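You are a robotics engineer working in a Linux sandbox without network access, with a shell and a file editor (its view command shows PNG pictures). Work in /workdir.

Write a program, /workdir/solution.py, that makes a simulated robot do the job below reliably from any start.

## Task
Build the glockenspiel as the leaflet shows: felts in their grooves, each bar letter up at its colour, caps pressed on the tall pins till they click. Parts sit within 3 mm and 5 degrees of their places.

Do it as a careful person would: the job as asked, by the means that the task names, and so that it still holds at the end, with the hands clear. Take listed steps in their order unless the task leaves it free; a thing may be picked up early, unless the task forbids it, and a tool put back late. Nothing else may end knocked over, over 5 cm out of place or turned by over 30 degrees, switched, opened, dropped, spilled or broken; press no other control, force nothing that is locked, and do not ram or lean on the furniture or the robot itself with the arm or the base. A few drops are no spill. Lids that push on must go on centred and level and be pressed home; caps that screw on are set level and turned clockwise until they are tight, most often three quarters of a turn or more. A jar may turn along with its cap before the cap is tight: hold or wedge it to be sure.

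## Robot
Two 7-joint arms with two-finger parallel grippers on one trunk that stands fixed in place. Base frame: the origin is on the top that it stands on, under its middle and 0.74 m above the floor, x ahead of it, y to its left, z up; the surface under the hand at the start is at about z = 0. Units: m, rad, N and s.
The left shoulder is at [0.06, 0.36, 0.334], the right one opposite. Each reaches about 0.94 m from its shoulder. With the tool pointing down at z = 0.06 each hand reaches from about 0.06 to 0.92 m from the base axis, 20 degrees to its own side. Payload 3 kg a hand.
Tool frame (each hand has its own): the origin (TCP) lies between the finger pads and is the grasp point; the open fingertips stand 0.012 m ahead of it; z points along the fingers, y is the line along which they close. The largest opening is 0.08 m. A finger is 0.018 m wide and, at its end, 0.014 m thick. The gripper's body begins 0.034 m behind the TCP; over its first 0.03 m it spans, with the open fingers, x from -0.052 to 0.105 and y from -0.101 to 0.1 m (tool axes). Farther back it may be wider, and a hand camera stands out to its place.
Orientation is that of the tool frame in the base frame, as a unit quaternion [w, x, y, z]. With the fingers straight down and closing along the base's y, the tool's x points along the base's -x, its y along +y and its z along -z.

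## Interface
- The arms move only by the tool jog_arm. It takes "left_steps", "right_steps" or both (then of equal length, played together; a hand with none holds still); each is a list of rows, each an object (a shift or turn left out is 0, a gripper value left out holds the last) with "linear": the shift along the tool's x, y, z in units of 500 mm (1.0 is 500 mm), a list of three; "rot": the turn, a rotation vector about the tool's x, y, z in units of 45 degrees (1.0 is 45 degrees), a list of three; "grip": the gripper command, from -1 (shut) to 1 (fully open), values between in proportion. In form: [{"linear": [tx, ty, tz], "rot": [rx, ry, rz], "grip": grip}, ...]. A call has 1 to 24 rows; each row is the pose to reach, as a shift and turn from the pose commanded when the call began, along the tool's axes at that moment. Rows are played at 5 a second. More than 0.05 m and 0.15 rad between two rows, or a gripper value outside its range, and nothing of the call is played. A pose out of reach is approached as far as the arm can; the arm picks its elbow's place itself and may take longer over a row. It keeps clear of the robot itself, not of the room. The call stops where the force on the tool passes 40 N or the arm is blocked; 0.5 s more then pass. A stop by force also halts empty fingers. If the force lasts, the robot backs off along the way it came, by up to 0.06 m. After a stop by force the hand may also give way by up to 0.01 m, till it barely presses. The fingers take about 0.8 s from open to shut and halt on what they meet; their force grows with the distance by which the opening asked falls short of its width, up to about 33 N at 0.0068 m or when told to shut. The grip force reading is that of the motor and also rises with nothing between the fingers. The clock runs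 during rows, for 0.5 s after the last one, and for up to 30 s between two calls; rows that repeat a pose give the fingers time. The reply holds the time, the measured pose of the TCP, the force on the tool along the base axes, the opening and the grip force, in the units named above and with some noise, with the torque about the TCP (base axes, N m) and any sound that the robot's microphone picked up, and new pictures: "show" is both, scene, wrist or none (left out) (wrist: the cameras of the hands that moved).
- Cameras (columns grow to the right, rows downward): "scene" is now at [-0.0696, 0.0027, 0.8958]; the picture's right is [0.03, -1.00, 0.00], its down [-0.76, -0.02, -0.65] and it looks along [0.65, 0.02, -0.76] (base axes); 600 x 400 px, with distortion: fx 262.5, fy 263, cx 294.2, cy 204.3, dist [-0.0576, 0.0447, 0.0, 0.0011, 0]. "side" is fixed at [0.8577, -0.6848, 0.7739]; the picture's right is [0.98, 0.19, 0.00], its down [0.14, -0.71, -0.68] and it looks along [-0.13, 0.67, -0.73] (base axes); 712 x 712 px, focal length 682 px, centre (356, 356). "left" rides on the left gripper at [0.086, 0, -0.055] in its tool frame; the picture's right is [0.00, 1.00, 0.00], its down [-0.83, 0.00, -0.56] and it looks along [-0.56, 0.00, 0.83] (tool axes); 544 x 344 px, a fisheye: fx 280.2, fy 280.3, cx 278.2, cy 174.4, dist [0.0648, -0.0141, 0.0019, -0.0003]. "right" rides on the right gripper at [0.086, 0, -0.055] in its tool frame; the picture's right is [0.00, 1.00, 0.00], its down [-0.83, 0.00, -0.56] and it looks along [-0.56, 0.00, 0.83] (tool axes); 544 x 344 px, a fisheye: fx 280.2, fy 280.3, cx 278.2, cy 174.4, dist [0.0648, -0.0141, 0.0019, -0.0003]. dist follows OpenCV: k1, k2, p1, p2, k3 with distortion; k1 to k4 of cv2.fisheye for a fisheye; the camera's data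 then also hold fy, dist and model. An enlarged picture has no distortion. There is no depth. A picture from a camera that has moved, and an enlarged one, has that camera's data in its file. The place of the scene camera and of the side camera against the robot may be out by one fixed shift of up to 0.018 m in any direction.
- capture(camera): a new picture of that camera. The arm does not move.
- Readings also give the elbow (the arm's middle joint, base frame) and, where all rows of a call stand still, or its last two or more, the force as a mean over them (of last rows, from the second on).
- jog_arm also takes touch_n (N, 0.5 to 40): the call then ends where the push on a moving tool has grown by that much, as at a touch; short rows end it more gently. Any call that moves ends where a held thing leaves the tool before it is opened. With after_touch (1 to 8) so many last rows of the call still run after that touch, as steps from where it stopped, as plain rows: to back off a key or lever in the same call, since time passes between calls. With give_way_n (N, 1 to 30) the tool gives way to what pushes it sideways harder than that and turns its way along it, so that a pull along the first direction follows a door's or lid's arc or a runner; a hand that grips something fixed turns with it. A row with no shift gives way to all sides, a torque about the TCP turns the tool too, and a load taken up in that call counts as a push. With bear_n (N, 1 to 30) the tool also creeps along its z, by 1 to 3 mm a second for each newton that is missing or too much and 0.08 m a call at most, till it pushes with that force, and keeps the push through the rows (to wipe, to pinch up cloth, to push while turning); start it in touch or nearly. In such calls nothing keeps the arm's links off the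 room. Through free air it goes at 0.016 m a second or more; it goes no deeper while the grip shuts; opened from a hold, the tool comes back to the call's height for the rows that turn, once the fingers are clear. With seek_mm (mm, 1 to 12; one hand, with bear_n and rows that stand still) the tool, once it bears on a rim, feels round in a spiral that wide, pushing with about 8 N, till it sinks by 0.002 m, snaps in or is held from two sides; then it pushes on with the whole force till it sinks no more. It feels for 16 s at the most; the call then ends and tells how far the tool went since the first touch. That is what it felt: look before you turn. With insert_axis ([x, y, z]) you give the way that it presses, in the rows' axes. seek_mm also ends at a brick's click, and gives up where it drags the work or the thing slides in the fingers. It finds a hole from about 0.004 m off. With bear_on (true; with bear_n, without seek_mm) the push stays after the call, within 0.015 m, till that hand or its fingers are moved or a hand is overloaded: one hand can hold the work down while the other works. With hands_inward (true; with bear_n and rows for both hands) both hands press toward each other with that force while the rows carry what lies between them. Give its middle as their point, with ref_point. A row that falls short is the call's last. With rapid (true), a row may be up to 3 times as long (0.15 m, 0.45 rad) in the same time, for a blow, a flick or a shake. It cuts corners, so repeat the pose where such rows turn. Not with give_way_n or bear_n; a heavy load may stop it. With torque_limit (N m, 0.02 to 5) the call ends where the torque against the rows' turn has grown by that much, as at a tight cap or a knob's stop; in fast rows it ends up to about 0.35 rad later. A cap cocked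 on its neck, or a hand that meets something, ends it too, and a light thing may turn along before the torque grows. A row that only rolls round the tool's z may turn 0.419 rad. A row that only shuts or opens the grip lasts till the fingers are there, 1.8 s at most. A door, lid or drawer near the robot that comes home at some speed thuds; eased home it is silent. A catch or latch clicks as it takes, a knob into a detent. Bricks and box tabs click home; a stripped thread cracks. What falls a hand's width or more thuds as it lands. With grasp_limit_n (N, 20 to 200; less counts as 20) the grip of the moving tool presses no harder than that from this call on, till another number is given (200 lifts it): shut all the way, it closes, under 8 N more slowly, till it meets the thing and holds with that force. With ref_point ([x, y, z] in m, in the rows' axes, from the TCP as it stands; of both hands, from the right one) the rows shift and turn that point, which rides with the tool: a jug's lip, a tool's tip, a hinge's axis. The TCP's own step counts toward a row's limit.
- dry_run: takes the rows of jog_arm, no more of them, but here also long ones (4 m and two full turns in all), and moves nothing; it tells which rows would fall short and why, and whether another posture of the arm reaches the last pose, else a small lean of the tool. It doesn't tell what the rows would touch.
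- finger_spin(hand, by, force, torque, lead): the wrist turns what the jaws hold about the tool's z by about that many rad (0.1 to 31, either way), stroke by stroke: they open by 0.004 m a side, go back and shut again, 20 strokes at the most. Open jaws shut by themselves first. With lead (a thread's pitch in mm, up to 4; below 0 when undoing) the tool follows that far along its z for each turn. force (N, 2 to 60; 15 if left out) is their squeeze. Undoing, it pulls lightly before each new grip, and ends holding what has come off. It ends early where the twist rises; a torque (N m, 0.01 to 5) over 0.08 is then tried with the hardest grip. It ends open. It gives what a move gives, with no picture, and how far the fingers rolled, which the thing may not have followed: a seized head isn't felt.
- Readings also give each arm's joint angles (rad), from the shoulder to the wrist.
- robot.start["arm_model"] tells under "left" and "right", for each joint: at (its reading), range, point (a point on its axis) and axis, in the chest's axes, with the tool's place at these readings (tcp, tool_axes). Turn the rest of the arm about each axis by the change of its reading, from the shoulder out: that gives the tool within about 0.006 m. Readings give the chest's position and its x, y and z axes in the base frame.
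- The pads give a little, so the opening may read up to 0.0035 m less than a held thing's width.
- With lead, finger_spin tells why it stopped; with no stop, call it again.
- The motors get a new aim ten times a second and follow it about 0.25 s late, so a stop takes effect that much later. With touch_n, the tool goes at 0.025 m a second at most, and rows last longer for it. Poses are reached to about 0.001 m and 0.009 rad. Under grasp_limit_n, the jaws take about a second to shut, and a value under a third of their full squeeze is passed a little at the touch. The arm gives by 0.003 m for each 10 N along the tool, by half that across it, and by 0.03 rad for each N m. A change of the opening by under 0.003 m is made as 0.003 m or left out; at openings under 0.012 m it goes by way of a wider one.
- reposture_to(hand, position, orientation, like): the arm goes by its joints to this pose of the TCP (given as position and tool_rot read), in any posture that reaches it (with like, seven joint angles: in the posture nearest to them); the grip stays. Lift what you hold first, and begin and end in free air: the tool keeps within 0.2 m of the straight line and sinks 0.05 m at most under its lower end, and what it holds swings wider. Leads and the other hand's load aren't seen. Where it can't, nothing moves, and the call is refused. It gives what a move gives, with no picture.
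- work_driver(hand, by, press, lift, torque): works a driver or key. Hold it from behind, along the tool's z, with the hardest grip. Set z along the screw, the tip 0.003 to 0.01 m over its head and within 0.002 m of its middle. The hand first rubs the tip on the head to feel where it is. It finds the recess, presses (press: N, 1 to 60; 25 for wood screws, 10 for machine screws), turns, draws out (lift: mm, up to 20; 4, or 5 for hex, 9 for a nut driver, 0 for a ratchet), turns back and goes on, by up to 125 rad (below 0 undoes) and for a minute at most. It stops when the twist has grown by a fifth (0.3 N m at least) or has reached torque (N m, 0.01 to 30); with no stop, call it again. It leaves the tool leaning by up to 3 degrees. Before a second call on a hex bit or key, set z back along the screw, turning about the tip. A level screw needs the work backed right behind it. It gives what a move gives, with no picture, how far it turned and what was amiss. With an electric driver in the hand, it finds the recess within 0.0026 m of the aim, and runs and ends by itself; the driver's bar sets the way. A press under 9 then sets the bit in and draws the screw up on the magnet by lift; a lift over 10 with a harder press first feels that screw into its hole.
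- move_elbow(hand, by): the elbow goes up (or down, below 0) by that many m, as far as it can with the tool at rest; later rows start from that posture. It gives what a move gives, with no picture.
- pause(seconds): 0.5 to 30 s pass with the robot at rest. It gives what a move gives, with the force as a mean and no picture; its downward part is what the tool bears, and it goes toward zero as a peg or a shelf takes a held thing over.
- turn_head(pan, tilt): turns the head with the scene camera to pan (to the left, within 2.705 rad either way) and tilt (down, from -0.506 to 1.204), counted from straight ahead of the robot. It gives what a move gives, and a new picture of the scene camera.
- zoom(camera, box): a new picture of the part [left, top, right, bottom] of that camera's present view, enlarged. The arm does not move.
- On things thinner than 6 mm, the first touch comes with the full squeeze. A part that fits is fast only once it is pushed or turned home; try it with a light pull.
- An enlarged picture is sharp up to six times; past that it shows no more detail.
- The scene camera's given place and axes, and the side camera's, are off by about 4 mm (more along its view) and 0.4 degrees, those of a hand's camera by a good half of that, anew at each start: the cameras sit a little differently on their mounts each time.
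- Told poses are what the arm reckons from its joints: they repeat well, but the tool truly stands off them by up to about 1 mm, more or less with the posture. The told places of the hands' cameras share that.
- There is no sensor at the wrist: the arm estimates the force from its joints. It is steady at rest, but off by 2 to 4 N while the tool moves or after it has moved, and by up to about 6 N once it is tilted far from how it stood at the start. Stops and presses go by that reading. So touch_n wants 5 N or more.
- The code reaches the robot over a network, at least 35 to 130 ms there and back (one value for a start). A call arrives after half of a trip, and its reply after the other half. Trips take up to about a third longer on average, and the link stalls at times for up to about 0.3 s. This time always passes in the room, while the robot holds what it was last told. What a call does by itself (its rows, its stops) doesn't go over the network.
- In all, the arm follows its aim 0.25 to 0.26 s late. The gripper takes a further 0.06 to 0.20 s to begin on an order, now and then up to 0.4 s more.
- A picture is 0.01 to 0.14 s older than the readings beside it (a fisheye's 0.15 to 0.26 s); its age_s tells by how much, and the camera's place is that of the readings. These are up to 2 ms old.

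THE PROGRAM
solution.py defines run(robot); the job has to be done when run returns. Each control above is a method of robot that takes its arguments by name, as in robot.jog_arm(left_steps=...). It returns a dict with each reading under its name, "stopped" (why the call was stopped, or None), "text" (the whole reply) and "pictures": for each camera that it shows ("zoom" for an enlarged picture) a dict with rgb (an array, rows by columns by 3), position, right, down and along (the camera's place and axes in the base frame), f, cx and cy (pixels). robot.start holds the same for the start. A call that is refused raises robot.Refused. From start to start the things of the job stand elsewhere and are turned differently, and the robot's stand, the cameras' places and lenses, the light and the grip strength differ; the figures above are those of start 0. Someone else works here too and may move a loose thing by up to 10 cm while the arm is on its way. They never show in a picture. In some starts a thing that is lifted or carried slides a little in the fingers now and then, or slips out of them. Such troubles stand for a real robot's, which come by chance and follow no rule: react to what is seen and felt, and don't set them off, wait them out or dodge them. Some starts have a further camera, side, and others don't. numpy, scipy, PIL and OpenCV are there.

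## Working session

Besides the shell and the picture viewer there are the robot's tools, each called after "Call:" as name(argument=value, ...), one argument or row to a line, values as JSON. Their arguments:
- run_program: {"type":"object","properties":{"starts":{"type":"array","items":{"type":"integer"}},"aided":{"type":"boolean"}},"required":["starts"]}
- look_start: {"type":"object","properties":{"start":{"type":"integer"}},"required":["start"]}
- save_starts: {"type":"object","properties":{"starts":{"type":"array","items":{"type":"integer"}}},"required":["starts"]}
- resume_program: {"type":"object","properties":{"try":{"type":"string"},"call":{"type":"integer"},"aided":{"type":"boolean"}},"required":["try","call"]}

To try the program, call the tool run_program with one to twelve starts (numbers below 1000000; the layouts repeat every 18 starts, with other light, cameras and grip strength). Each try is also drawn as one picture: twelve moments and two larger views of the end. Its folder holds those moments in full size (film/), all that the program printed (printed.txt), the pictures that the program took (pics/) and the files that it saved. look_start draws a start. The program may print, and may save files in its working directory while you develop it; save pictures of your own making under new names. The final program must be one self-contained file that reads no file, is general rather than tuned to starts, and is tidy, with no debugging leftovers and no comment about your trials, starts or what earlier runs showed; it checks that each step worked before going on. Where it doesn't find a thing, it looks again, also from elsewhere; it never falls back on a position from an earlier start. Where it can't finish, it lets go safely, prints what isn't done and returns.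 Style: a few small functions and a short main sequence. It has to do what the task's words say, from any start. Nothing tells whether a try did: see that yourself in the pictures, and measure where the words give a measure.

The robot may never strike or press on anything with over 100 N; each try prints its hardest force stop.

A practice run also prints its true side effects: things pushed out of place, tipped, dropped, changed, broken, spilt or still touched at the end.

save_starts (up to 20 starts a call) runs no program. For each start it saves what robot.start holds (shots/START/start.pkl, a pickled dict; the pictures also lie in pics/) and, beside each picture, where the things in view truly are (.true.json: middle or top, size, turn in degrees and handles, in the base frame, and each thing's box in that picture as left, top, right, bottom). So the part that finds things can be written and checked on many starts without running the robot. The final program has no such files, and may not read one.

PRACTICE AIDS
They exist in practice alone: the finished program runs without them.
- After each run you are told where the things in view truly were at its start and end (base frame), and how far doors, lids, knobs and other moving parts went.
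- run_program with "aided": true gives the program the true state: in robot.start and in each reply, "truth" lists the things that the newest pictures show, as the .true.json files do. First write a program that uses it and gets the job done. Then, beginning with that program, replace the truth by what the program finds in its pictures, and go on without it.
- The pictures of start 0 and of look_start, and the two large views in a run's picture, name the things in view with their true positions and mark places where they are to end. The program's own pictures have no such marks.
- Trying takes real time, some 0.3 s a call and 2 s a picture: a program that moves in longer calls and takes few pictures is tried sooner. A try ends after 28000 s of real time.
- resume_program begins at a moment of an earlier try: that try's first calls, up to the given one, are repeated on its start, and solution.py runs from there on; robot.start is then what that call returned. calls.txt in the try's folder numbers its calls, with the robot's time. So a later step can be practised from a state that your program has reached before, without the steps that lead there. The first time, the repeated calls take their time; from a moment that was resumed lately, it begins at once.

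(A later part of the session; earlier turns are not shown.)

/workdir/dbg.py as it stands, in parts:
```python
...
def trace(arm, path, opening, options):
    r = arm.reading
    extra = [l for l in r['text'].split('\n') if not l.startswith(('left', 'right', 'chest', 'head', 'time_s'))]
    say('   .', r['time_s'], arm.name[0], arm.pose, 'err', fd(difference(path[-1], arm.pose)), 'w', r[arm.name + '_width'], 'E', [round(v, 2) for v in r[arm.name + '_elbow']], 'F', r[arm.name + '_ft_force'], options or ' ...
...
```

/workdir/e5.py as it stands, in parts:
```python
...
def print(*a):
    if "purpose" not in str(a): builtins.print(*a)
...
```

Call:
run_program(
  starts=[57,55,56,58,59,68,71,72,75,79,82,83],
)

```text
start 57: the program ran to its end; ended at 1163 s after 589 calls; force stops 0; side effects: none; picture: runs/021_start57/film.png
truly, at the start (base frame, m): felt strip middle [0.722, 0.01, 0.019], turned 90.0 degrees; felt strip middle [0.769, 0.01, 0.019], turned 90.0 degrees; low c chime bar middle [0.63, -0.28, 0.024], turned 180.0 degrees; d chime bar middle [0.52, -0.28, 0.024], turned 180.0 degrees; e chime bar middle [0.685, -0.28, 0.024], turned 180.0 degrees; f chime bar middle [0.575, -0.28, 0.024], turned 180.0 degrees; g chime bar middle [0.63, 0.3, 0.024], turned 180.0 degrees; a chime bar middle [0.52, 0.3, 0.024], turned 180.0 degrees; b chime bar middle [0.685, 0.3, 0.024], turned 180.0 degrees; high c chime bar middle [0.575, 0.3, 0.024], turned 180.0 degrees; pin cap middle [0.758, -0.19, 0.021], turned -90.0 degrees; pin cap middle [0.73, -0.219, 0.019], turned -29.0 degrees; pin cap middle [0.787, -0.31, 0.019], turned 158.0 degrees; pin cap middle [0.786, -0.415, 0.007], turned -14.0 degrees; pin cap middle [0.816,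 0.236, 0.007], turned -25.0 degrees; pin cap middle [0.816, 0.284, 0.007], turned 40.0 degrees
truly, at the end (base frame, m): felt strip middle [0.566, 0.009, 0.045], turned 87.0 degrees; felt strip middle [0.623, 0.009, 0.045], turned 93.0 degrees; low c chime bar middle [0.595, -0.117, 0.055], turned 90.0 degrees; d chime bar middle [0.595, -0.08, 0.055], turned 90.0 degrees; e chime bar middle [0.595, -0.044, 0.055], turned 90.0 degrees; f chime bar middle [0.594, -0.008, 0.055], turned 90.0 degrees; g chime bar middle [0.595, 0.028, 0.055], turned 90.0 degrees; a chime bar middle [0.595, 0.063, 0.055], turned 90.0 degrees; b chime bar middle [0.595, 0.1, 0.055], turned 90.0 degrees; high c chime bar middle [0.595, 0.135, 0.055], turned 90.0 degrees; pin cap middle [0.552, -0.008, 0.071], turned -144.0 degrees; pin cap middle [0.548, -0.08, 0.071], turned -156.0 degrees; pin cap middle [0.55, -0.044, 0.071], turned 154.0 degrees; pin cap middle [0.554, 0.028, 0.071], turned -83.0 degrees; pin cap middle [0.561, 0.136, 0.071], turned 153.0 degrees; pin cap middle [0.556, 0.064, 0.071], turned 25.0 degrees
bar E: it has slipped out of the fingers; looking again

start 55: the program ran to its end; ended at 1008 s after 528 calls; force stops 0; side effects: none; picture: runs/021_start55/film.png
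truly, at the start (base frame, m): felt strip middle [0.722, -0.04, 0.019], turned 90.0 degrees; felt strip middle [0.769, -0.04, 0.019], turned 90.0 degrees; low c chime bar middle [0.63, -0.33, 0.024], turned -180.0 degrees; d chime bar middle [0.52, -0.33, 0.024], turned -180.0 degrees; e chime bar middle [0.685, -0.33, 0.024], turned 180.0 degrees; f chime bar middle [0.575, -0.33, 0.024], turned -180.0 degrees; g chime bar middle [0.63, 0.25, 0.024], turned -180.0 degrees; a chime bar middle [0.52, 0.25, 0.024], turned -180.0 degrees; b chime bar middle [0.685, 0.25, 0.024], turned -180.0 degrees; high c chime bar middle [0.575, 0.25, 0.024], turned -180.0 degrees; pin cap middle [0.758, -0.24, 0.021], turned -90.0 degrees; pin cap middle [0.721, -0.292, 0.019], turned 106.0 degrees; pin cap middle [0.794, -0.458, 0.007], turned -145.0 degrees; pin cap middle [0.687, -0.457, 0.007], turned 131.0 degrees; pin cap middle [0.758, 0.16, 0.021], turned -90.0 degrees; pin cap middle [0.814, 0.189, 0.007], turned -98.0 degrees
truly, at the end (base frame, m): felt strip middle [0.567, -0.041, 0.045], turned 87.0 degrees; felt strip middle [0.623, -0.041, 0.045], turned 93.0 degrees; low c chime bar middle [0.595, -0.166, 0.055], turned 90.0 degrees; d chime bar middle [0.595, -0.131, 0.055], turned 90.0 degrees; e chime bar middle [0.594, -0.094, 0.055], turned 90.0 degrees; f chime bar middle [0.595, -0.058, 0.055], turned 90.0 degrees; g chime bar middle [0.595, -0.023, 0.055], turned 90.0 degrees; a chime bar middle [0.594, 0.014, 0.055], turned 89.0 degrees; b chime bar middle [0.595, 0.049, 0.055], turned 90.0 degrees; high c chime bar middle [0.595, 0.086, 0.055], turned 90.0 degrees; pin cap middle [0.552, -0.058, 0.071], turned -89.0 degrees; pin cap middle [0.55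, -0.094, 0.071], turned -116.0 degrees; pin cap middle [0.548, -0.13, 0.071], turned -99.0 degrees; pin cap middle [0.546, -0.166, 0.071], turned 65.0 degrees; pin cap middle [0.56, 0.086, 0.071], turned -113.0 degrees; pin cap middle [0.558, 0.05, 0.071], turned 65.0 degrees
the cap of E: the fingers met something on their way; looking again

start 56: the program ran to its end; ended at 1086 s after 557 calls; force stops 0; side effects: none; picture: runs/021_start56/film.png
truly, at the start (base frame, m): felt strip middle [0.722, 0.01, 0.019], turned 90.0 degrees; felt strip middle [0.769, 0.01, 0.019], turned 90.0 degrees; low c chime bar middle [0.63, -0.28, 0.024], turned 180.0 degrees; d chime bar middle [0.52, -0.28, 0.024], turned 180.0 degrees; e chime bar middle [0.685, -0.28, 0.024], turned 180.0 degrees; f chime bar middle [0.575, -0.28, 0.024], turned 180.0 degrees; g chime bar middle [0.63, 0.3, 0.024], turned 180.0 degrees; a chime bar middle [0.52, 0.3, 0.024], turned 180.0 degrees; b chime bar middle [0.685, 0.3, 0.024], turned 180.0 degrees; high c chime bar middle [0.575, 0.3, 0.024], turned 180.0 degrees; pin cap middle [0.751, -0.205, 0.019], turned -141.0 degrees; pin cap middle [0.787, -0.258, 0.019], turned 101.0 degrees; pin cap middle [0.797, -0.324, 0.019], turned 145.0 degrees; pin cap middle [0.705, -0.38, 0.019], turned -113.0 degrees; pin cap middle [0.788, 0.228, 0.019], turned -132.0 degrees; pin cap middle [0.758, 0.26, 0.021], turned -90.0 degrees
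truly, at the end (base frame, m): felt strip middle [0.566, 0.009, 0.045], turned 87.0 degrees; felt strip middle [0.623, 0.009, 0.045], turned 93.0 degrees; low c chime bar middle [0.595, -0.116, 0.055], turned 90.0 degrees; d chime bar middle [0.595, -0.081, 0.055], turned 90.0 degrees; e chime bar middle [0.594, -0.045, 0.055], turned 90.0 degrees; f chime bar middle [0.594, -0.008, 0.055], turned 90.0 degrees; g chime bar middle [0.595, 0.028, 0.055], turned 90.0 degrees; a chime bar middle [0.595, 0.064, 0.055], turned 90.0 degrees; b chime bar middle [0.595, 0.1, 0.055], turned 90.0 degrees; high c chime bar middle [0.595, 0.136, 0.055], turned 90.0 degrees; pin cap middle [0.552, -0.008, 0.071], turned -152.0 degrees; pin cap middle [0.55, -0.044, 0.071], turned 154.0 degrees; pin cap middle [0.548, -0.08, 0.071], turned 152.0 degrees; pin cap middle [0.546, -0.116, 0.071], turned -120.0 degrees; pin cap middle [0.556, 0.064, 0.071], turned 116.0 degrees; pin cap middle [0.56, 0.136, 0.071], turned -120.0 degrees

start 58: the program ran to its end; ended at 1072 s after 559 calls; force stops 0; side effects: none; picture: runs/021_start58/film.png
truly, at the start (base frame, m): felt strip middle [0.722, 0.01, 0.019], turned 90.0 degrees; felt strip middle [0.769, 0.01, 0.019], turned 90.0 degrees; low c chime bar middle [0.63, -0.28, 0.024], turned 180.0 degrees; d chime bar middle [0.52, -0.28, 0.024], turned 180.0 degrees; e chime bar middle [0.685, -0.28, 0.024], turned 180.0 degrees; f chime bar middle [0.575, -0.28, 0.024], turned 180.0 degrees; g chime bar middle [0.63, 0.3, 0.024], turned 180.0 degrees; a chime bar middle [0.52, 0.3, 0.024], turned 180.0 degrees; b chime bar middle [0.685, 0.3, 0.024], turned 180.0 degrees; high c chime bar middle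 [0.575, 0.3, 0.024], turned 180.0 degrees; pin cap middle [0.735, -0.19, 0.019], turned 52.0 degrees; pin cap middle [0.799, -0.246, 0.019], turned 170.0 degrees; pin cap middle [0.742, -0.294, 0.019], turned 75.0 degrees; pin cap middle [0.775, -0.359, 0.019], turned -89.0 degrees; pin cap middle [0.758, 0.21, 0.021], turned -90.0 degrees; pin cap middle [0.818, 0.242, 0.007], turned 33.0 degrees
truly, at the end (base frame, m): felt strip middle [0.566, 0.009, 0.045], turned 87.0 degrees; felt strip middle [0.623, 0.01, 0.045], turned 93.0 degrees; low c chime bar middle [0.594, -0.116, 0.055], turned 90.0 degrees; d chime bar middle [0.595, -0.08, 0.055], turned 90.0 degrees; e chime bar middle [0.595, -0.044, 0.055], turned 90.0 degrees; f chime bar middle [0.595, -0.008, 0.055], turned 90.0 degrees; g chime bar middle [0.595, 0.029, 0.055], turned 90.0 degrees; a chime bar middle [0.595, 0.064, 0.055], turned 90.0 degrees; b chime bar middle [0.595, 0.1, 0.055], turned 90.0 degrees; high c chime bar middle [0.595, 0.136, 0.055], turned 90.0 degrees; pin cap middle [0.552, -0.008, 0.071], turned -162.0 degrees; pin cap middle [0.55, -0.044, 0.071], turned 112.0 degrees; pin cap middle [0.546, -0.116, 0.071], turned -175.0 degrees; pin cap middle [0.548, -0.08, 0.071], turned -121.0 degrees; pin cap middle [0.56, 0.136, 0.071], turned -120.0 degrees; pin cap middle [0.556, 0.064, 0.071], turned -177.0 degrees

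start 59: the program ran to its end; ended at 1056 s after 545 calls; force stops 0; side effects: none; picture: runs/021_start59/film.png
truly, at the start (base frame, m): felt strip middle [0.722, -0.04, 0.019], turned 90.0 degrees; felt strip middle [0.778, -0.089, 0.019], turned -98.0 degrees; low c chime bar middle [0.63, -0.33, 0.024], turned 180.0 degrees; d chime bar middle [0.52, -0.33, 0.024], turned 180.0 degrees; e chime bar middle [0.685, -0.33, 0.024], turned 180.0 degrees; f chime bar middle [0.575, -0.33, 0.024], turned 180.0 degrees; g chime bar middle [0.63, 0.25, 0.024], turned 180.0 degrees; a chime bar middle [0.52, 0.25, 0.024], turned 180.0 degrees; b chime bar middle [0.685, 0.25, 0.024], turned 180.0 degrees; high c chime bar middle [0.575, 0.25, 0.024], turned 180.0 degrees; pin cap middle [0.814, -0.272, 0.007], turned 144.0 degrees; pin cap middle [0.758, -0.29, 0.021], turned -90.0 degrees; pin cap middle [0.741, -0.324, 0.019], turned -176.0 degrees; pin cap middle [0.742, -0.423, 0.019], turned -84.0 degrees; pin cap middle [0.813, 0.16, 0.007], turned 166.0 degrees; pin cap middle [0.767, 0.23, 0.019], turned 8.0 degrees
truly, at the end (base frame, m): felt strip middle [0.566, -0.041, 0.045], turned 87.0 degrees; felt strip middle [0.624, -0.041, 0.045], turned -87.0 degrees; low c chime bar middle [0.594, -0.166, 0.055], turned 90.0 degrees; d chime bar middle [0.594, -0.131, 0.055], turned 90.0 degrees; e chime bar middle [0.595, -0.094, 0.055], turned 90.0 degrees; f chime bar middle [0.595, -0.058, 0.055], turned 90.0 degrees; g chime bar middle [0.594, -0.022, 0.055], turned 90.0 degrees; a chime bar middle [0.594, 0.014, 0.055], turned 89.0 degrees; b chime bar middle [0.595, 0.05, 0.055], turned 90.0 degrees; high c chime bar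 middle [0.595, 0.086, 0.055], turned 90.0 degrees; pin cap middle [0.55, -0.094, 0.071], turned 150.0 degrees; pin cap middle [0.552, -0.058, 0.071], turned -107.0 degrees; pin cap middle [0.548, -0.13, 0.071], turned -122.0 degrees; pin cap middle [0.546, -0.166, 0.071], turned -121.0 degrees; pin cap middle [0.554, -0.022, 0.071], turned 26.0 degrees; pin cap middle [0.56, 0.086, 0.071], turned 64.0 degrees

start 68: the program ran to its end; ended at 891 s after 451 calls; force stops 1, the hardest at 41 N; side effects: none; picture: runs/021_start68/film.png
truly, at the start (base frame, m): felt strip middle [0.722, 0.01, 0.019], turned 90.0 degrees; felt strip middle [0.769, 0.01, 0.019], turned 90.0 degrees; low c chime bar middle [0.63, -0.28, 0.024], turned -180.0 degrees; d chime bar middle [0.52, -0.28, 0.024], turned -180.0 degrees; e chime bar middle [0.685, -0.28, 0.024], turned 180.0 degrees; f chime bar middle [0.575, -0.28, 0.024], turned -180.0 degrees; g chime bar middle [0.63, 0.3, 0.024], turned -180.0 degrees; a chime bar middle [0.52, 0.3, 0.024], turned -180.0 degrees; b chime bar middle [0.685, 0.3, 0.024], turned -180.0 degrees; high c chime bar middle [0.575, 0.3, 0.024], turned -180.0 degrees; pin cap middle [0.779, -0.193, 0.019], turned 144.0 degrees; pin cap middle [0.73, -0.276, 0.019], turned -121.0 degrees; pin cap middle [0.784, -0.31, 0.019], turned -179.0 degrees; pin cap middle [0.719, -0.446, 0.007], turned -103.0 degrees; pin cap middle [0.758, 0.21, 0.021], turned -90.0 degrees; pin cap middle [0.808, 0.245, 0.007], turned 14.0 degrees
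truly, at the end (base frame, m): felt strip middle [0.568, 0.009, 0.045], turned 87.0 degrees; felt strip middle [0.625, 0.008, 0.045], turned 93.0 degrees; low c chime bar middle [0.596, -0.116, 0.055], turned 90.0 degrees; d chime bar middle [0.596, -0.081, 0.055], turned 90.0 degrees; e chime bar middle [0.596, -0.045, 0.055], turned 90.0 degrees; f chime bar middle [0.595, -0.009, 0.055], turned 90.0 degrees; g chime bar middle [0.596, 0.027, 0.055], turned 90.0 degrees; a chime bar middle [0.597, 0.063, 0.055], turned 89.0 degrees; b chime bar middle [0.596, 0.1, 0.055], turned 90.0 degrees; high c chime bar middle [0.596, 0.135, 0.055], turned 90.0 degrees; pin cap middle [0.776, -0.193, 0.019], turned -180.0 degrees; pin cap middle [0.723, -0.279, 0.019], turned -159.0 degrees; pin cap middle [0.784, -0.307, 0.019], turned 91.0 degrees; pin cap middle [0.719, -0.446, 0.007], turned -103.0 degrees; pin cap middle [0.56, 0.099, 0.071], turned -135.0 degrees; pin cap middle [0.562, 0.135, 0.071], turned 63.0 degrees
the cap of high C: the fingers shut to 0 mm; looking again
Stopped: the cap of A could not be fitted. Not done: the cap of A, the cap of G, the cap of F, the cap of E, the cap of D, the cap of low C.

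start 71: the program ran to its end; ended at 1159 s after 577 calls; force stops 0; side effects: none; picture: runs/021_start71/film.png
truly, at the start (base frame, m): felt strip middle [0.722, 0.01, 0.019], turned 90.0 degrees; felt strip middle [0.769, 0.01, 0.019], turned 90.0 degrees; low c chime bar middle [0.63, -0.28, 0.024], turned 180.0 degrees; d chime bar middle [0.52, -0.28, 0.024], turned 180.0 degrees; e chime bar middle [0.685, -0.28, 0.024], turned 180.0 degrees; f chime bar middle [0.575, -0.28, 0.024], turned 180.0 degrees; g chime bar middle [0.63, 0.3, 0.024], turned 180.0 degrees; a chime bar middle [0.52, 0.3, 0.024], turned 180.0 degrees; b chime bar middle [0.685, 0.3, 0.024], turned 180.0 degrees; high c chime bar middle [0.575, 0.3, 0.024], turned 180.0 degrees; pin cap middle [0.816, -0.184, 0.007], turned 25.0 degrees; pin cap middle [0.837, -0.287, 0.007], turned 134.0 degrees; pin cap middle [0.745, -0.297, 0.019], turned -134.0 degrees; pin cap middle [0.745, -0.408, 0.007], turned -59.0 degrees; pin cap middle [0.758, 0.21, 0.021], turned -90.0 degrees; pin cap middle [0.779, 0.254, 0.019], turned 152.0 degrees
truly, at the end (base frame, m): felt strip middle [0.566, 0.009, 0.045], turned 87.0 degrees; felt strip middle [0.623, 0.009, 0.045], turned 93.0 degrees; low c chime bar middle [0.594, -0.116, 0.055], turned 90.0 degrees; d chime bar middle [0.595, -0.08, 0.055], turned 90.0 degrees; e chime bar middle [0.595, -0.044, 0.055], turned 90.0 degrees; f chime bar middle [0.595, -0.008, 0.055], turned 90.0 degrees; g chime bar middle [0.595, 0.028, 0.055], turned 90.0 degrees; a chime bar middle [0.594, 0.064, 0.055], turned 90.0 degrees; b chime bar middle [0.594, 0.1, 0.055], turned 90.0 degrees; high c chime bar middle [0.594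, 0.137, 0.055], turned 90.0 degrees; pin cap middle [0.55, -0.044, 0.071], turned 97.0 degrees; pin cap middle [0.546, -0.116, 0.071], turned -102.0 degrees; pin cap middle [0.548, -0.08, 0.071], turned -63.0 degrees; pin cap middle [0.552, -0.008, 0.071], turned -124.0 degrees; pin cap middle [0.56, 0.136, 0.071], turned -105.0 degrees; pin cap middle [0.558, 0.1, 0.071], turned 64.0 degrees
bar E: it has slipped out of the fingers; looking again

start 72: the program ran to its end; ended at 1351 s after 679 calls; force stops 0; side effects: none; picture: runs/021_start72/film.png
truly, at the start (base frame, m): felt strip middle [0.722, 0.01, 0.019], turned 90.0 degrees; felt strip middle [0.769, 0.01, 0.019], turned 90.0 degrees; low c chime bar middle [0.63, -0.28, 0.024], turned 180.0 degrees; d chime bar middle [0.52, -0.28, 0.024], turned 180.0 degrees; e chime bar middle [0.685, -0.28, 0.024], turned 180.0 degrees; f chime bar middle [0.575, -0.28, 0.024], turned 180.0 degrees; g chime bar middle [0.63, 0.3, 0.024], turned 180.0 degrees; a chime bar middle [0.52, 0.3, 0.024], turned 180.0 degrees; b chime bar middle [0.685, 0.3, 0.024], turned 180.0 degrees; high c chime bar middle [0.575, 0.3, 0.024], turned 180.0 degrees; pin cap middle [0.775, -0.194, 0.019], turned 129.0 degrees; pin cap middle [0.81, -0.223, 0.007], turned 117.0 degrees; pin cap middle [0.795, -0.355, 0.019], turned 130.0 degrees; pin cap middle [0.707, -0.401, 0.007], turned -4.0 degrees; pin cap middle [0.758, 0.21, 0.021], turned -90.0 degrees; pin cap middle [0.826, 0.244, 0.007], turned 110.0 degrees
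truly, at the end (base frame, m): felt strip middle [0.566, 0.009, 0.045], turned 87.0 degrees; felt strip middle [0.624, 0.008, 0.045], turned 93.0 degrees; low c chime bar middle [0.595, -0.117, 0.055], turned 90.0 degrees; d chime bar middle [0.594, -0.08, 0.055], turned 90.0 degrees; e chime bar middle [0.594, -0.044, 0.055], turned 90.0 degrees; f chime bar middle [0.595, -0.008, 0.055], turned 90.0 degrees; g chime bar middle [0.594, 0.028, 0.055], turned 90.0 degrees; a chime bar middle [0.594, 0.063, 0.055], turned 90.0 degrees; b chime bar middle [0.595, 0.1, 0.055], turned 90.0 degrees; high c chime bar middle [0.594, 0.136, 0.055], turned 90.0 degrees; pin cap middle [0.554, 0.027, 0.071], turned 6.0 degrees; pin cap middle [0.548, -0.081, 0.071], turned -153.0 degrees; pin cap middle [0.55, -0.045, 0.071], turned -117.0 degrees; pin cap middle [0.552, -0.009, 0.071], turned -117.0 degrees; pin cap middle [0.561, 0.135, 0.071], turned -118.0 degrees; pin cap middle [0.546, -0.117, 0.071], turned -102.0 degrees
bar E: it has slipped out of the fingers; looking again
bar high C: it has slipped out of the fingers; looking again

start 75: the program ran to its end; ended at 1124 s after 560 calls; force stops 0; side effects: none; picture: runs/021_start75/film.png
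truly, at the start (base frame, m): felt strip middle [0.722, 0.01, 0.019], turned 90.0 degrees; felt strip middle [0.769, 0.01, 0.019], turned 90.0 degrees; low c chime bar middle [0.63, -0.28, 0.024], turned 180.0 degrees; d chime bar middle [0.52, -0.28, 0.024], turned 180.0 degrees; e chime bar middle [0.685, -0.28, 0.024], turned 180.0 degrees; f chime bar middle [0.575, -0.28, 0.024], turned 180.0 degrees; g chime bar middle [0.63, 0.3, 0.024], turned 180.0 degrees; a chime bar middle [0.52, 0.3, 0.024], turned 180.0 degrees; b chime bar middle [0.685, 0.3, 0.024], turned 180.0 degrees; high c chime bar middle [0.575, 0.3, 0.024], turned 180.0 degrees; pin cap middle [0.758, -0.19, 0.021], turned -90.0 degrees; pin cap middle [0.73, -0.219, 0.019], turned -29.0 degrees; pin cap middle [0.787, -0.31, 0.019], turned 158.0 degrees; pin cap middle [0.786, -0.415, 0.007], turned -14.0 degrees; pin cap middle [0.816, 0.236, 0.007], turned -25.0 degrees; pin cap middle [0.816, 0.284, 0.007], turned 40.0 degrees
truly, at the end (base frame, m): felt strip middle [0.566, 0.009, 0.045], turned 87.0 degrees; felt strip middle [0.623, 0.009, 0.045], turned 93.0 degrees; low c chime bar middle [0.595, -0.116, 0.055], turned 90.0 degrees; d chime bar middle [0.595, -0.08, 0.055], turned 89.0 degrees; e chime bar middle [0.595, -0.044, 0.055], turned 89.0 degrees; f chime bar middle [0.595, -0.008, 0.055], turned 90.0 degrees; g chime bar middle [0.595, 0.028, 0.055], turned 90.0 degrees; a chime bar middle [0.595, 0.064, 0.055], turned 90.0 degrees; b chime bar middle [0.595, 0.101, 0.055], turned 90.0 degrees; high c chime bar middle [0.595, 0.137, 0.055], turned 90.0 degrees; pin cap middle [0.554, 0.028, 0.071], turned -84.0 degrees; pin cap middle [0.548, -0.08, 0.071], turned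 -119.0 degrees; pin cap middle [0.55, -0.044, 0.071], turned -170.0 degrees; pin cap middle [0.552, -0.008, 0.071], turned -29.0 degrees; pin cap middle [0.56, 0.136, 0.071], turned 153.0 degrees; pin cap middle [0.556, 0.064, 0.071], turned 24.0 degrees

start 79: the program ran to its end; ended at 1215 s after 584 calls; force stops 0; side effects: none; picture: runs/021_start79/film.png
truly, at the start (base frame, m): felt strip middle [0.722, 0.01, 0.019], turned 90.0 degrees; felt strip middle [0.769, 0.01, 0.019], turned 90.0 degrees; low c chime bar middle [0.63, -0.28, 0.024], turned -180.0 degrees; d chime bar middle [0.52, -0.28, 0.024], turned -180.0 degrees; e chime bar middle [0.685, -0.28, 0.024], turned 180.0 degrees; f chime bar middle [0.575, -0.28, 0.024], turned -180.0 degrees; g chime bar middle [0.63, 0.3, 0.024], turned -180.0 degrees; a chime bar middle [0.52, 0.3, 0.024], turned -180.0 degrees; b chime bar middle [0.685, 0.3, 0.024], turned -180.0 degrees; high c chime bar middle [0.575, 0.3, 0.024], turned -180.0 degrees; pin cap middle [0.796, -0.182, 0.019], turned 172.0 degrees; pin cap middle [0.782, -0.255, 0.019], turned -165.0 degrees; pin cap middle [0.731, -0.292, 0.019], turned 177.0 degrees; pin cap middle [0.734, -0.403, 0.007], turned 102.0 degrees; pin cap middle [0.788, 0.23, 0.019], turned 36.0 degrees; pin cap middle [0.79, 0.275, 0.019], turned -26.0 degrees
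truly, at the end (base frame, m): felt strip middle [0.566, 0.008, 0.045], turned 87.0 degrees; felt strip middle [0.623, 0.009, 0.045], turned 93.0 degrees; low c chime bar middle [0.595, -0.116, 0.055], turned 90.0 degrees; d chime bar middle [0.595, -0.081, 0.055], turned 90.0 degrees; e chime bar middle [0.595, -0.044, 0.055], turned 90.0 degrees; f chime bar middle [0.595, -0.008, 0.055], turned 90.0 degrees; g chime bar middle [0.594, 0.028, 0.055], turned 89.0 degrees; a chime bar middle [0.595, 0.064, 0.055], turned 90.0 degrees; b chime bar middle [0.595, 0.1, 0.055], turned 90.0 degrees; high c chime bar middle [0.595, 0.136, 0.055], turned 90.0 degrees; pin cap middle [0.552, -0.009, 0.071], turned -160.0 degrees; pin cap middle [0.548, -0.081, 0.071], turned -108.0 degrees; pin cap middle [0.546, -0.117, 0.071], turned -160.0 degrees; pin cap middle [0.55, -0.045, 0.071], turned -100.0 degrees; pin cap middle [0.556, 0.063, 0.071], turned 63.0 degrees; pin cap middle [0.56, 0.135, 0.071], turned 116.0 degrees

start 82: the program ran to its end; ended at 1054 s after 539 calls; force stops 0; side effects: none; picture: runs/021_start82/film.png
truly, at the start (base frame, m): felt strip middle [0.772, -0.04, 0.019], turned 90.0 degrees; felt strip middle [0.819, -0.04, 0.019], turned 90.0 degrees; low c chime bar middle [0.68, -0.33, 0.024], turned -180.0 degrees; d chime bar middle [0.57, -0.33, 0.024], turned -180.0 degrees; e chime bar middle [0.735, -0.33, 0.024], turned 180.0 degrees; f chime bar middle [0.625, -0.33, 0.024], turned -180.0 degrees; g chime bar middle [0.68, 0.25, 0.024], turned -180.0 degrees; a chime bar middle [0.57, 0.25, 0.024], turned -180.0 degrees; b chime bar middle [0.735, 0.25, 0.024], turned -180.0 degrees; high c chime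 bar middle [0.625, 0.25, 0.024], turned -180.0 degrees; pin cap middle [0.769, -0.259, 0.019], turned 166.0 degrees; pin cap middle [0.775, -0.316, 0.019], turned 164.0 degrees; pin cap middle [0.841, -0.35, 0.019], turned -99.0 degrees; pin cap middle [0.817, -0.419, 0.019], turned 147.0 degrees; pin cap middle [0.848, 0.178, 0.019], turned -98.0 degrees; pin cap middle [0.808, 0.21, 0.021], turned -90.0 degrees
truly, at the end (base frame, m): felt strip middle [0.616, -0.04, 0.045], turned 87.0 degrees; felt strip middle [0.673, -0.041, 0.045], turned 93.0 degrees; low c chime bar middle [0.644, -0.166, 0.055], turned 90.0 degrees; d chime bar middle [0.644, -0.13, 0.055], turned 90.0 degrees; e chime bar middle [0.645, -0.094, 0.055], turned 90.0 degrees; f chime bar middle [0.644, -0.057, 0.055], turned 90.0 degrees; g chime bar middle [0.645, -0.023, 0.055], turned 90.0 degrees; a chime bar middle [0.645, 0.013, 0.055], turned 90.0 degrees; b chime bar middle [0.645, 0.05, 0.055], turned 90.0 degrees; high c chime bar middle [0.645, 0.085, 0.055], turned 90.0 degrees; pin cap middle [0.6, -0.094, 0.071], turned -174.0 degrees; pin cap middle [0.598, -0.13, 0.071], turned -176.0 degrees; pin cap middle [0.602, -0.058, 0.071], turned -122.0 degrees; pin cap middle [0.596, -0.166, 0.071], turned -175.0 degrees; pin cap middle [0.604, -0.022, 0.071], turned -174.0 degrees; pin cap middle [0.608, 0.05, 0.071], turned -119.0 degrees
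the far felt: the fingers shut to 0 mm; looking again
bar E: the fingers met something on their way; looking again

start 83: the program ran to its end; ended at 1364 s after 691 calls; force stops 0; side effects: none; picture: runs/021_start83/film.png
truly, at the start (base frame, m): felt strip middle [0.722, 0.06, 0.019], turned 90.0 degrees; felt strip middle [0.769, 0.06, 0.019], turned 90.0 degrees; low c chime bar middle [0.63, -0.23, 0.024], turned 180.0 degrees; d chime bar middle [0.52, -0.23, 0.024], turned 180.0 degrees; e chime bar middle [0.685, -0.23, 0.024], turned 180.0 degrees; f chime bar middle [0.575, -0.23, 0.024], turned 180.0 degrees; g chime bar middle [0.63, 0.35, 0.024], turned 180.0 degrees; a chime bar middle [0.52, 0.35, 0.024], turned 180.0 degrees; b chime bar middle [0.685, 0.35, 0.024], turned 180.0 degrees; high c chime bar middle [0.575, 0.35, 0.024], turned 180.0 degrees; pin cap middle [0.727, -0.162, 0.019], turned 174.0 degrees; pin cap middle [0.729, -0.204, 0.019], turned 97.0 degrees; pin cap middle [0.757, -0.298, 0.019], turned 72.0 degrees; pin cap middle [0.726, -0.398, 0.007], turned -98.0 degrees; pin cap middle [0.822, 0.284, 0.007], turned -53.0 degrees; pin cap middle [0.808, 0.307, 0.009], turned -24.0 degrees
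truly, at the end (base frame, m): felt strip middle [0.566, 0.061, 0.045], turned 87.0 degrees; felt strip middle [0.623, 0.059, 0.045], turned 93.0 degrees; low c chime bar middle [0.594, -0.066, 0.055], turned 90.0 degrees; d chime bar middle [0.595, -0.03, 0.055], turned 90.0 degrees; e chime bar middle [0.595, 0.006, 0.055], turned 90.0 degrees; f chime bar middle [0.595, 0.042, 0.055], turned 90.0 degrees; g chime bar middle [0.595, 0.077, 0.055], turned 90.0 degrees; a chime bar middle [0.595, 0.114, 0.055], turned 90.0 degrees; b chime bar middle [0.595, 0.15, 0.055], turned 90.0 degrees; high c chime bar middle [0.595, 0.185, 0.055], turned 90.0 degrees; pin cap middle [0.548, -0.03, 0.071], turned -174.0 degrees; pin cap middle [0.552, 0.042, 0.071], turned -175.0 degrees; pin cap middle [0.55, 0.006, 0.071], turned -176.0 degrees; pin cap middle [0.546, -0.066, 0.071], turned -49.0 degrees; pin cap middle [0.557, 0.114, 0.071], turned -86.0 degrees; pin cap middle [0.555, 0.078, 0.071], turned -24.0 degrees
the near felt: it has slipped out of the fingers; looking again
bar D: it has slipped out of the fingers; looking again
the cap of A: the fingers met something on their way; looking again
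the cap of F: the fingers met something on their way; looking again
the cap of E: the fingers met something on their way; looking again
the cap of D: the fingers met something on their way; looking again
```

```bash
cd /workdir; grep -c leant runs/021*/trace.txt | grep -v ":0"; for d in runs/021*; do echo -n "${d##*start}:$(grep -c 'heard.*snap' $d/trace.txt) "; done; echo; python3 tr.py 21_68 "cap of high C" "cap of B" "cap of A" | cut -c1-250 | head -120
```

```text
55:8 56:8 57:8 58:8 59:8 68:3 71:8 72:8 75:8 79:8 82:8 83:8 
the cap of high C
  pinpoint 0.55
  axis -8 1 next 0.72
 fit cap [57, 58] (758.5 211.0 20.6 | 0.00 0.29 0.04) 0.90
  local [162.7 200.  -17.6]
  plan (0.17, '(758.5 211.0 29.6 | 29.95 0.00 0.00)', (90, 0, 0, 1))
MISSED the fingers shut to 0 mm
  pinpoint 0.49
  axis -79 0 next 0.46
 fit cap [60, 61] (809.2 246.6 6.6 | -50.22 89.94 29.24) 0.71
  local [213.4 235.7 -31.6]
  plan (6.85, '(815.2 246.2 13.0 | -4.46 0.00 0.00)', (75, 0.006, np.float64(0.4), 179))
   . 457.4 l (601.9 302.5 25.7 | 15.29 0.00 0.00) e[0.21 -0.32 -0.37] w 0.016 E [0.29, 0.27, 0.55] F [0.2, -1.0, -0.5] {'touch_n': 6} !! stopped in row 8: TOUCH
  pinpoint 0.51
  axis -62 0.03 next 0.51
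 fit cap [62, 63] (596.7 300.4 18.6 | -72.34 88.47 -10.19) 0.84
  local [  0.9 289.2 -19.6]
  pinpoint 0.53
  axis -4 1 next 0.66
 fit cap [64, 65] (598.0 297.1 20.1 | 0.00 1.02 0.08) 0.88
  local [  2.1 285.9 -18. ]
  plan (0.17, '(598.0 297.1 29.1 | 29.95 0.00 0.00)', (90, 0, 0, 1))
 fit cap [66] (563.0 137.1 84.7 | 0.05 -1.28 -0.24) 0.83
  in hand (0.4 -0.0 -9.2 | -0.00 -1.07 -0.00) (0.0 0.0 -9.0 | 0.00 0.00 0.00)
  depth [ 0.07583983  0.1330566  -5.71730462]
   . 514 l (561.2 137.4 70.2 | 0.12 0.46 0.23) e[-0.10 0.08 -12.40] w 0.0138 E [0.26, 0.28, 0.58] F [-0.6, 0.5, 0.8] {'bear_n': 30, 'seek_mm': 3} !! went: [-0.0003, -0.0001, -0.0099] / heard: snap / stopped in row 10: SANK
  depth [ -0.15085508   0.2778798  -18.11531635]
 fit cap [67, 68] (561.3 137.1 69.9 | -0.05 0.58 -0.11) 0.75
  cap off [-0.4 -0.1 -0.7]

the cap of B
  pinpoint 0.55
  axis 58 1 next 0.68
 fit cap [70, 71] (759.5 118.0 20.3 | -0.00 0.12 -0.20) 0.89
  local [163.9 107.  -17.8]
  plan (0.2, '(759.5 118.0 29.3 | 29.95 0.00 0.00)', (90, 0, 0, 3))
 fit cap [72] (560.6 100.2 85.6 | 0.23 -1.43 -0.27) 0.78
  in hand (0.0 -0.0 -9.3 | 0.00 -1.29 0.00) (0.0 0.0 -9.0 | 0.00 0.00 0.00)
  depth [-0.38216939 -0.22842616 -6.21383878]
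   . 554 l (559.5 101.3 77.1 | 0.00 0.34 0.11) e[0.19 0.28 -5.10] w 0.0132 E [0.25, 0.27, 0.58] F [-0.2, -1.1, -0.3] {'bear_n': 30, 'seek_mm': 3} !! went: [-0.0005, 0.0003, -0.0031] / heard: snap / stopped in row 10: SANK
  depth [ -0.17117091   0.05290965 -11.31514909]
 fit cap [73, 74] (559.3 101.1 70.1 | -0.05 0.67 -0.15) 0.72
  cap off [-0.3 -0.2 -0.6]

the cap of A
  pinpoint 0.46
  axis 110 0.01 next 0.62
 fit cap [76, 77] (754.9 421.6 6.9 | 122.66 89.47 12.34) 0.72
  local [158.9 410.6 -31.3]
  plan (5.01, '(754.6 424.6 13.0 | 95.32 0.00 0.00)', (345, 0.003, np.float64(0.1), 126))
  pinpoint 0.51
  axis -77 0.02 next 0.6
 fit cap [78, 79] (595.8 301.3 18.7 | -81.25 88.83 -4.38) 0.85
  local [  0.  290.1 -19.5]
  pinpoint 0.53
  axis -12 1 next 0.7
 fit cap [80, 81] (598.4 296.9 20.4 | 0.00 0.97 0.21) 0.90
  local [  2.5 285.8 -17.8]
  plan (0.17, '(598.4 296.9 29.4 | 29.95 0.00 0.00)', (90, 0, 0, 1))
 fit cap [82] (557.7 65.9 84.8 | 0.19 -0.79 -0.06) 0.94
  in hand (-0.5 0.0 -9.1 | -0.00 -0.32 -0.00) (0.0 0.0 -9.0 | 0.00 0.00 0.00)
  depth [ 0.06910593  0.21298173 -5.86818321]
   . 655 l (557.6 65.3 69.5 | -0.57 -0.57 0.00) e[-0.57 -0.08 -12.91] w 0.0138 E [0.28, 0.29, 0.56] F [-0.8, 1.3, 1.5] {'bear_n': 30, 'seek_mm': 3} !! went: [-0.0005, 0.0001, -0.011] / stopped in row 10: SANK
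  depth [ -0.44825346   0.13189828 -18.7776344 ]
   . 656.3 l (557.8 65.2 69.4 | -0.57 -0.57 0.00) e[0.20 -0.10 -0.10] w 0.0198 E [0.28, 0.29, 0.56] F [0.4, 0.8, 2.9]  !! heard: snap
 fit cap [83, 84] (557.4 65.1 69.9 | -0.05 0.57 -0.09) 0.75
  cap off [-0.2 -0.1 -0.8]
   . 669.6 l (557.4 64.1 90.8 | 0.00 0.00 0.34) e[-0.02 -0.98 25.47] w 0 E [0.27, 0.29, 0.58] F [-0.3, 0.0, 1.5] {'touch_n': 37} !! stopped in row 16: TOUCH
 fit cap [85, 86] (557.5 65.1 70.0 | -0.05 0.63 -0.22) 0.71
  cap off [-0.1 -0.1 -0.7]
   . 682.9 l (558.2 64.2 91.2 | 0.11 -0.46 -0.00) e[0.72 -0.91 25.69] w 0 E [0.26, 0.28, 0.58] F [0.1, -0.4, 1.1] {'touch_n': 37} !! stopped in row 16: TOUCH
 fit cap [87, 88] (557.6 64.8 70.0 | -0.05 0.48 0.01) 0.70
  cap off [-0.  -0.4 -0.7]
   . 696.3 l (558.4 64.0 90.8 | 0.11 -0.46 0.11) e[0.84 -0.84 25.29] w 0 E [0.26, 0.28, 0.58] F [-0.4, 0.0, 1.0] {'touch_n': 37} !! stopped in row 17: TOUCH
 fit frame [89] (595.5 10.8 38.2 | -0.05 0.00 0.00) 0.35
  frame shift [-0.03 -0.36 0.00 | 0.00 0.00 0.01]
 fit cap [90, 91] (557.9 64.9 69.9 | -0.05 0.68 -0.15) 0.68
  cap off [ 0.2 -0.3 -0.8]
   . 712.8 l (558.5 63.7 91.2 | -0.11 -0.23 -0.11) e[0.60 -1.20 25.82] w 0 E [0.26, 0.27, 0.58] F [0.1, -0.1, 1.4] {'touch_n': 37} !! stopped in row 15: TOUCH
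 fit cap [92, 93] (557.8 64.8 70.0 | -0.05 0.37 -0.05) 0.69
  cap off [ 0.1 -0.4 -0.7]
   . 726 l (558.1 64.3 90.7 | -0.34 -0.00 -0.23) e[0.31 -0.48 25.27] w 0 E [0.26, 0.27, 0.58] F [-1.1, -0.1, 1.2] {'touch_n': 37} !! stopped in row 16: TOUCH
 fit cap [94, 95] (558.1 64.9 69.9 | -0.05 0.59 -0.17) 0.70
  cap off [ 0.5 -0.3 -0.8]
   . 739 l (558.2 64.1 91.2 | 0.11 -0.23 -0.11) e[0.07 -0.80 25.78] w 0.0005 E [0.26, 0.27, 0.58] F [0.1, -0.1, -0.7] {'touch_n': 37} !! / stopped in row 15: the force on the tool passed its limit at 41 N (the readings are from after the stop)
 fit cap [96, 97] (558.0 64.7 70.2 | -0.05 0.49 -0.14) 0.77
  cap off [ 0.4 -0.5 -0.5]
   . 752.2 l (558.6 64.3 91.2 | 0.23 0.00 0.00) e[0.55 -0.42 25.52] w 0 E [0.25, 0.27, 0.58] F [0.4, -0.2, 1.5] {'touch_n': 37} !! / stopped in row 16: TOUCH
 fit cap [98, 99] (558.4 64.6 70.0 | -0.05 0.67 -0.12) 0.73
  cap off [ 0.8 -0.6 -0.7]
   . 765.3 l (558.0 63.8 90.8 | -0.11 -0.00 -0.11) e[-0.36 -0.75 25.38] w 0 E [0.25, 0.26, 0.58] F [-0.9, 0.0, 0.6] {'touch_n': 37} !! / stopped in row 15: TOUCH
 fit cap [100, 101] (558.5 64.6 69.6 | -0.05 0.73 -0.09) 0.73
  cap off [ 0.9 -0.6 -1. ]
   . 778.4 l (557.7 64.2 91.1 | -0.11 0.11 0.34) e[-0.85 -0.40 25.95] w 0 E [0.25, 0.26, 0.58] F [1.0, 0.4, 0.7] {'touch_n': 37} !! / stopped in row 15: TOUCH
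 fit cap [102, 103] (558.5 64.5 70.0 | -0.05 0.49 -0.10) 0.74
  cap off [ 0.9 -0.7 -0.6]
   . 791.6 l (558.8 63.5 91.1 | 0.00 0.00 -0.11) e[0.30 -0.95 25.61] w 0 E [0.25, 0.26, 0.58] F [-0.2, -0.1, 0.0] {'touch_n': 37} !! / stopped in row 16: TOUCH
 fit frame [104] (596.1 11.0 38.2 | -0.20 0.00 0.00) 0.37
  frame shift [0.55 -0.20 0.00 | 0.00 0.00 -0.15]
 fit cap [105, 106] (558.4 64.5 70.2 | -0.05 0.59 -0.06) 0.78
  cap off [ 0.8 -0.7 -0.4]
   . 807.8 l (558.2 63.4 90.9 | -0.11 0.11 0.23) e[-0.15 -1.14 25.18] w 0 E [0.25, 0.26, 0.58] F [-1.2, -0.1, 1.6] {'touch_n': 37} !! / stopped in row 15: TOUCH
 fit cap [107, 108] (558.5 64.5 70.2 | -0.05 0.50 0.00) 0.77
  cap off [ 0.9 -0.7 -0.5]
   . 821.1 l (558.9 64.0 91.1 | -0.23 -0.46 -0.23) e[0.40 -0.57 25.43] w 0 E [0.25, 0.26, 0.58] F [0.0, 1.1, 0.3] {'touch_n': 37} !! / stopped in row 16: TOUCH
 fit cap [109, 110] (558.7 64.5 70.1 | -0.05 0.69 -0.08) 0.74
  cap off [ 1.  -0.7 -0.6]
   . 834.3 l (559.1 64.1 90.9 | -0.23 0.11 -0.23) e[0.46 -0.43 25.34] w 0 E [0.25, 0.26, 0.58] F [-0.6, -0.3, 1.5] {'touch_n': 37} !! / stopped in row 16: TOUCH
 fit cap [111, 112] (558.6 64.5 69.7 | -0.05 0.67 -0.15) 0.72
  cap off [ 1.  -0.7 -1. ]
   . 847.5 l (559.8 63.9 91.2 | 0.11 -0.11 -0.00) e[1.20 -0.59 26.00] w 0 E [0.25, 0.25, 0.58] F [0.1, -0.4, -0.4] {'touch_n': 37} !! / stopped in row 16: TOUCH
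 fit cap [113, 114] (558.9 64.5 70.0 | -0.05 0.62 -0.17) 0.73
  cap off [ 1.3 -0.7 -0.7]
   . 860.6 l (559.2 63.1 91.2 | -0.00 -0.11 0.11) e[0.34 -1.42 25.78] w 0 E [0.25, 0.25, 0.58] F [-0.8, -0.3, -0.3] {'touch_n': 37} !! / stopped in row 15: TOUCH
 fit cap [115, 116] (559.0 64.3 69.7 | -0.05 0.42 -0.12) 0.66
  cap off [ 1.3 -0.9 -0.9]
   . 873.7 l (559.3 63.3 91.1 | 0.00 0.11 0.00) e[0.35 -1.05 25.86] w 0 E [0.25, 0.25, 0.58] F [-0.2, 0.0, 2.7] {'touch_n': 37} !! / stopped in row 15: TOUCH
 fit cap [117, 118] (558.6 64.5 69.8 | -0.05 0.57 -0.10) 0.74
  cap off [ 1.  -0.7 -0.9]
   . 886.9 l (558.9 63.8 91.0 | 0.34 -0.00 0.11) e[0.23 -0.71 25.72] w 0 E [0.25, 0.25, 0.58] F [-0.4, -0.3, 0.2] {'touch_n': 37} !! / stopped in row 16: TOUCH
```

```bash
cd /workdir && python3 - <<'EOF'
import glob,re,numpy as np
Z=[];D=[];O=[]
for d in sorted(glob.glob('/workdir/runs/02[01]*')):
    t=open(d+'/trace.txt').read()
    if d.endswith('68'): continue
    for m in re.finditer(r'cap off \[(.*?)\]',t): Z.append([float(v) for v in m[1].split()])
    if '021' in d:
        f=t.split('===== bar low')[0]
        print(d[-2:],re.findall(r'depth (\S+)',f),[m for m in re.findall(r'off seat \[(.*?)\]',f) if abs(float(m.split()[1]))<20], re.findall(r'felt \[\d+\].* (\S+)\n  in hand .*\| \S+ (\S+)',f))
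Z=np.array(Z); print(len(Z),Z.min(0),Z.max(0),Z.mean(0),Z.std(0))
EOF
grep -h -B1 "heard" runs/02[01]*/trace.txt | grep heard | grep -v seek_mm | cut -c1-200; grep -h "went" runs/02[01]*/trace.txt | sed 's/.*touch: \[[^,]*,[^,]*, \([^]]*\)\].*/\1/' | sort -n | awk '{printf "%.0f\n", $1*1000}' | uniq -c | tr '\n' ';'
```

```text
55 ['2.713', '1.817'] ['-1.40 -0.64 0.26 | -0.00 -0.07 0.05', '-0.74 -0.29 0.10 | -0.00 -0.08 0.19'] [('0.88', '-0.11'), ('0.84', '-0.04')]
56 ['2.869', '1.598'] ['-1.44 -0.58 -0.39 | 0.00 -0.13 0.05', '-1.54 -0.17 0.08 | -0.00 -0.10 0.22'] [('0.84', '-0.03'), ('0.78', '0.85')]
57 ['1.222', '1.271'] ['-0.57 0.07 0.07 | 0.00 -0.08 0.23', '-0.63 0.40 0.02 | -0.00 -0.12 0.22'] [('0.74', '-0.24'), ('0.88', '0.47')]
58 ['2.681', '1.814'] ['-1.06 -0.68 -0.38 | -0.00 -0.06 0.07', '-0.89 -0.73 -0.07 | 0.00 -0.06 0.08'] [('0.80', '-0.09'), ('0.74', '0.58')]
59 ['2.318', '3.261'] ['-1.46 -0.29 -0.11 | 0.00 -0.04 0.17', '-1.29 -0.54 -0.33 | -0.00 -0.08 0.03'] [('0.83', '0.07'), ('0.80', '0.00')]
71 ['2.604', '2.7'] ['-1.08 -0.67 0.26 | 0.00 -0.08 0.14', '-1.04 -0.28 -0.03 | 0.00 -0.16 0.12'] [('0.86', '-0.33'), ('0.83', '0.71')]
72 ['1.972', '2.125'] ['-1.62 -0.80 -0.39 | 0.00 0.07 0.03', '-0.99 -0.70 -0.21 | -0.00 0.07 0.01'] [('0.74', '-0.03'), ('0.83', '0.72')]
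75 ['2.717', '2.219'] ['-0.83 -0.81 -0.20 | 0.00 -0.03 0.07', '-1.11 -0.45 -0.04 | -0.00 -0.08 -0.04'] [('0.80', '-0.04'), ('0.81', '0.73')]
79 ['2.167', '2.02'] ['-1.39 -0.61 0.00 | 0.00 -0.04 0.04', '-1.71 -0.46 -0.11 | -0.00 -0.07 0.01'] [('0.72', '-0.31'), ('0.82', '0.37')]
82 ['1.537', '1.508'] ['-0.03 -0.63 -0.09 | -0.00 0.01 0.04', '-1.01 -0.33 0.08 | -0.00 -0.00 -0.07'] [('0.84', '-0.07'), ('0.80', '-0.23')]
83 ['1.104', '2.476'] ['0.70 0.40 0.01 | -0.00 -0.09 0.04', '-1.31 -0.04 0.27 | -0.00 -0.10 0.14'] [('0.75', '-0.12'), ('0.70', '3.12')]
177 [-1.  -0.9 -1.2] [0.1 0.7 0.3] [-0.44689266 -0.1700565  -0.72429379] [0.20966466 0.30207661 0.25228377]
   . 992 r (547.9 -79.9 91.1 | -0.00 -0.34 0.23) err [0.19 0.17 24.70 | 0.23 -0.34 0.00] w 0 E [0.25, -0.27, 0.59] F [2.1, 0.7, 2.7] {'touch_n': 37} !! heard: snap / stopped in row 16 (right hand): th
   . 656.3 l (557.8 65.2 69.4 | -0.57 -0.57 0.00) err [0.20 -0.10 -0.10 | 0.00 0.00 0.00] w 0.0198 E [0.28, 0.29, 0.56] F [0.4, 0.8, 2.9]  !! heard: snap
      1 -18;      2 -17;      3 -16;      3 -15;      4 -11;     20 -10;     15 -9;     36 -8;      4 -7;      1 -6;      2 -4;      8 -3;     16 -2;     64 -1;
```

```bash
cd /workdir && python3 tr.py 21_83 "cap of F" "cap of E" "cap of D" "cap of low C" | grep -v "pinpoint\|axis\|depth\|in hand" | cut -c1-200 | grep -A3 -B1 "local \[ *1[23].* -4[0-9][0-9]" | head -60
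```

```text
 fit cap [111, 112] (726.3 -397.4 7.4 | -137.68 89.46 -130.21) 0.89
  local [ 130.6 -458.4  -31.1]
  plan (9.95, '(726.3 -397.4 13.4 | 82.53 0.00 0.00)', (90, 0, 0, 542))
   . 958.9 r (727.0 -397.6 21.0 | 82.46 0.16 -0.01) e[-0.03 -0.72 7.67] w 0.0238 E [0.35, -0.32, 0.48] F [-2.1, -0.7, 1.3] {'touch_n': 7} !! stopped in row 6: TOUCH
MISSED the fingers met something on their way
--
 fit cap [124, 125] (726.4 -397.4 7.3 | 176.21 88.79 -176.21) 0.86
  local [ 130.7 -458.4  -31.1]
  plan (12.71, '(726.4 -397.4 13.3 | 82.42 0.00 0.00)', (90, 0, 0, 708))
   . 1067 r (726.9 -397.6 20.6 | 82.46 -0.10 -0.24) e[-0.16 -0.51 7.34] w 0.0241 E [0.35, -0.38, 0.49] F [-1.1, -2.8, 0.2] {'touch_n': 7} !! stopped in row 6: TOUCH
MISSED the fingers met something on their way
--
 fit cap [137, 138] (726.5 -397.4 7.3 | -165.91 89.18 -158.22) 0.88
  local [ 130.8 -458.4  -31.1]
  plan (12.68, '(726.5 -397.4 13.3 | 82.31 0.00 0.00)', (90, 0, 0, 706))
   . 1168 r (726.9 -397.1 19.7 | 82.46 0.24 -0.10) e[0.37 -0.41 6.30] w 0.0238 E [0.34, -0.41, 0.49] F [-1.6, -2.5, 3.0] {'touch_n': 7} !! stopped in row 6: TOUCH
MISSED the fingers met something on their way
--
 fit cap [152, 153] (726.3 -397.1 6.9 | 176.22 88.50 -176.22) 0.85
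  local [ 130.6 -458.1  -31.5]
  plan (12.66, '(726.3 -397.1 13.2 | 82.44 0.00 0.00)', (90, 0, np.float64(0.3), 684))
   . 1291 r (726.6 -397.8 19.1 | 82.46 0.30 -0.34) e[-0.66 -0.37 5.87] w 0.0238 E [0.34, -0.43, 0.48] F [-2.5, -1.2, 1.5] {'touch_n': 7} !! stopped in row 6: TOUCH
   . 1299 r (596.0 -229.3 31.2 | 149.98 -0.08 0.14) e[-0.48 -0.04 4.93] w 0.0142 E [0.31, -0.4, 0.54] F [-0.8, -1.8, -0.3] {'touch_n': 6} !! stopped in row 8: TOUCH
```

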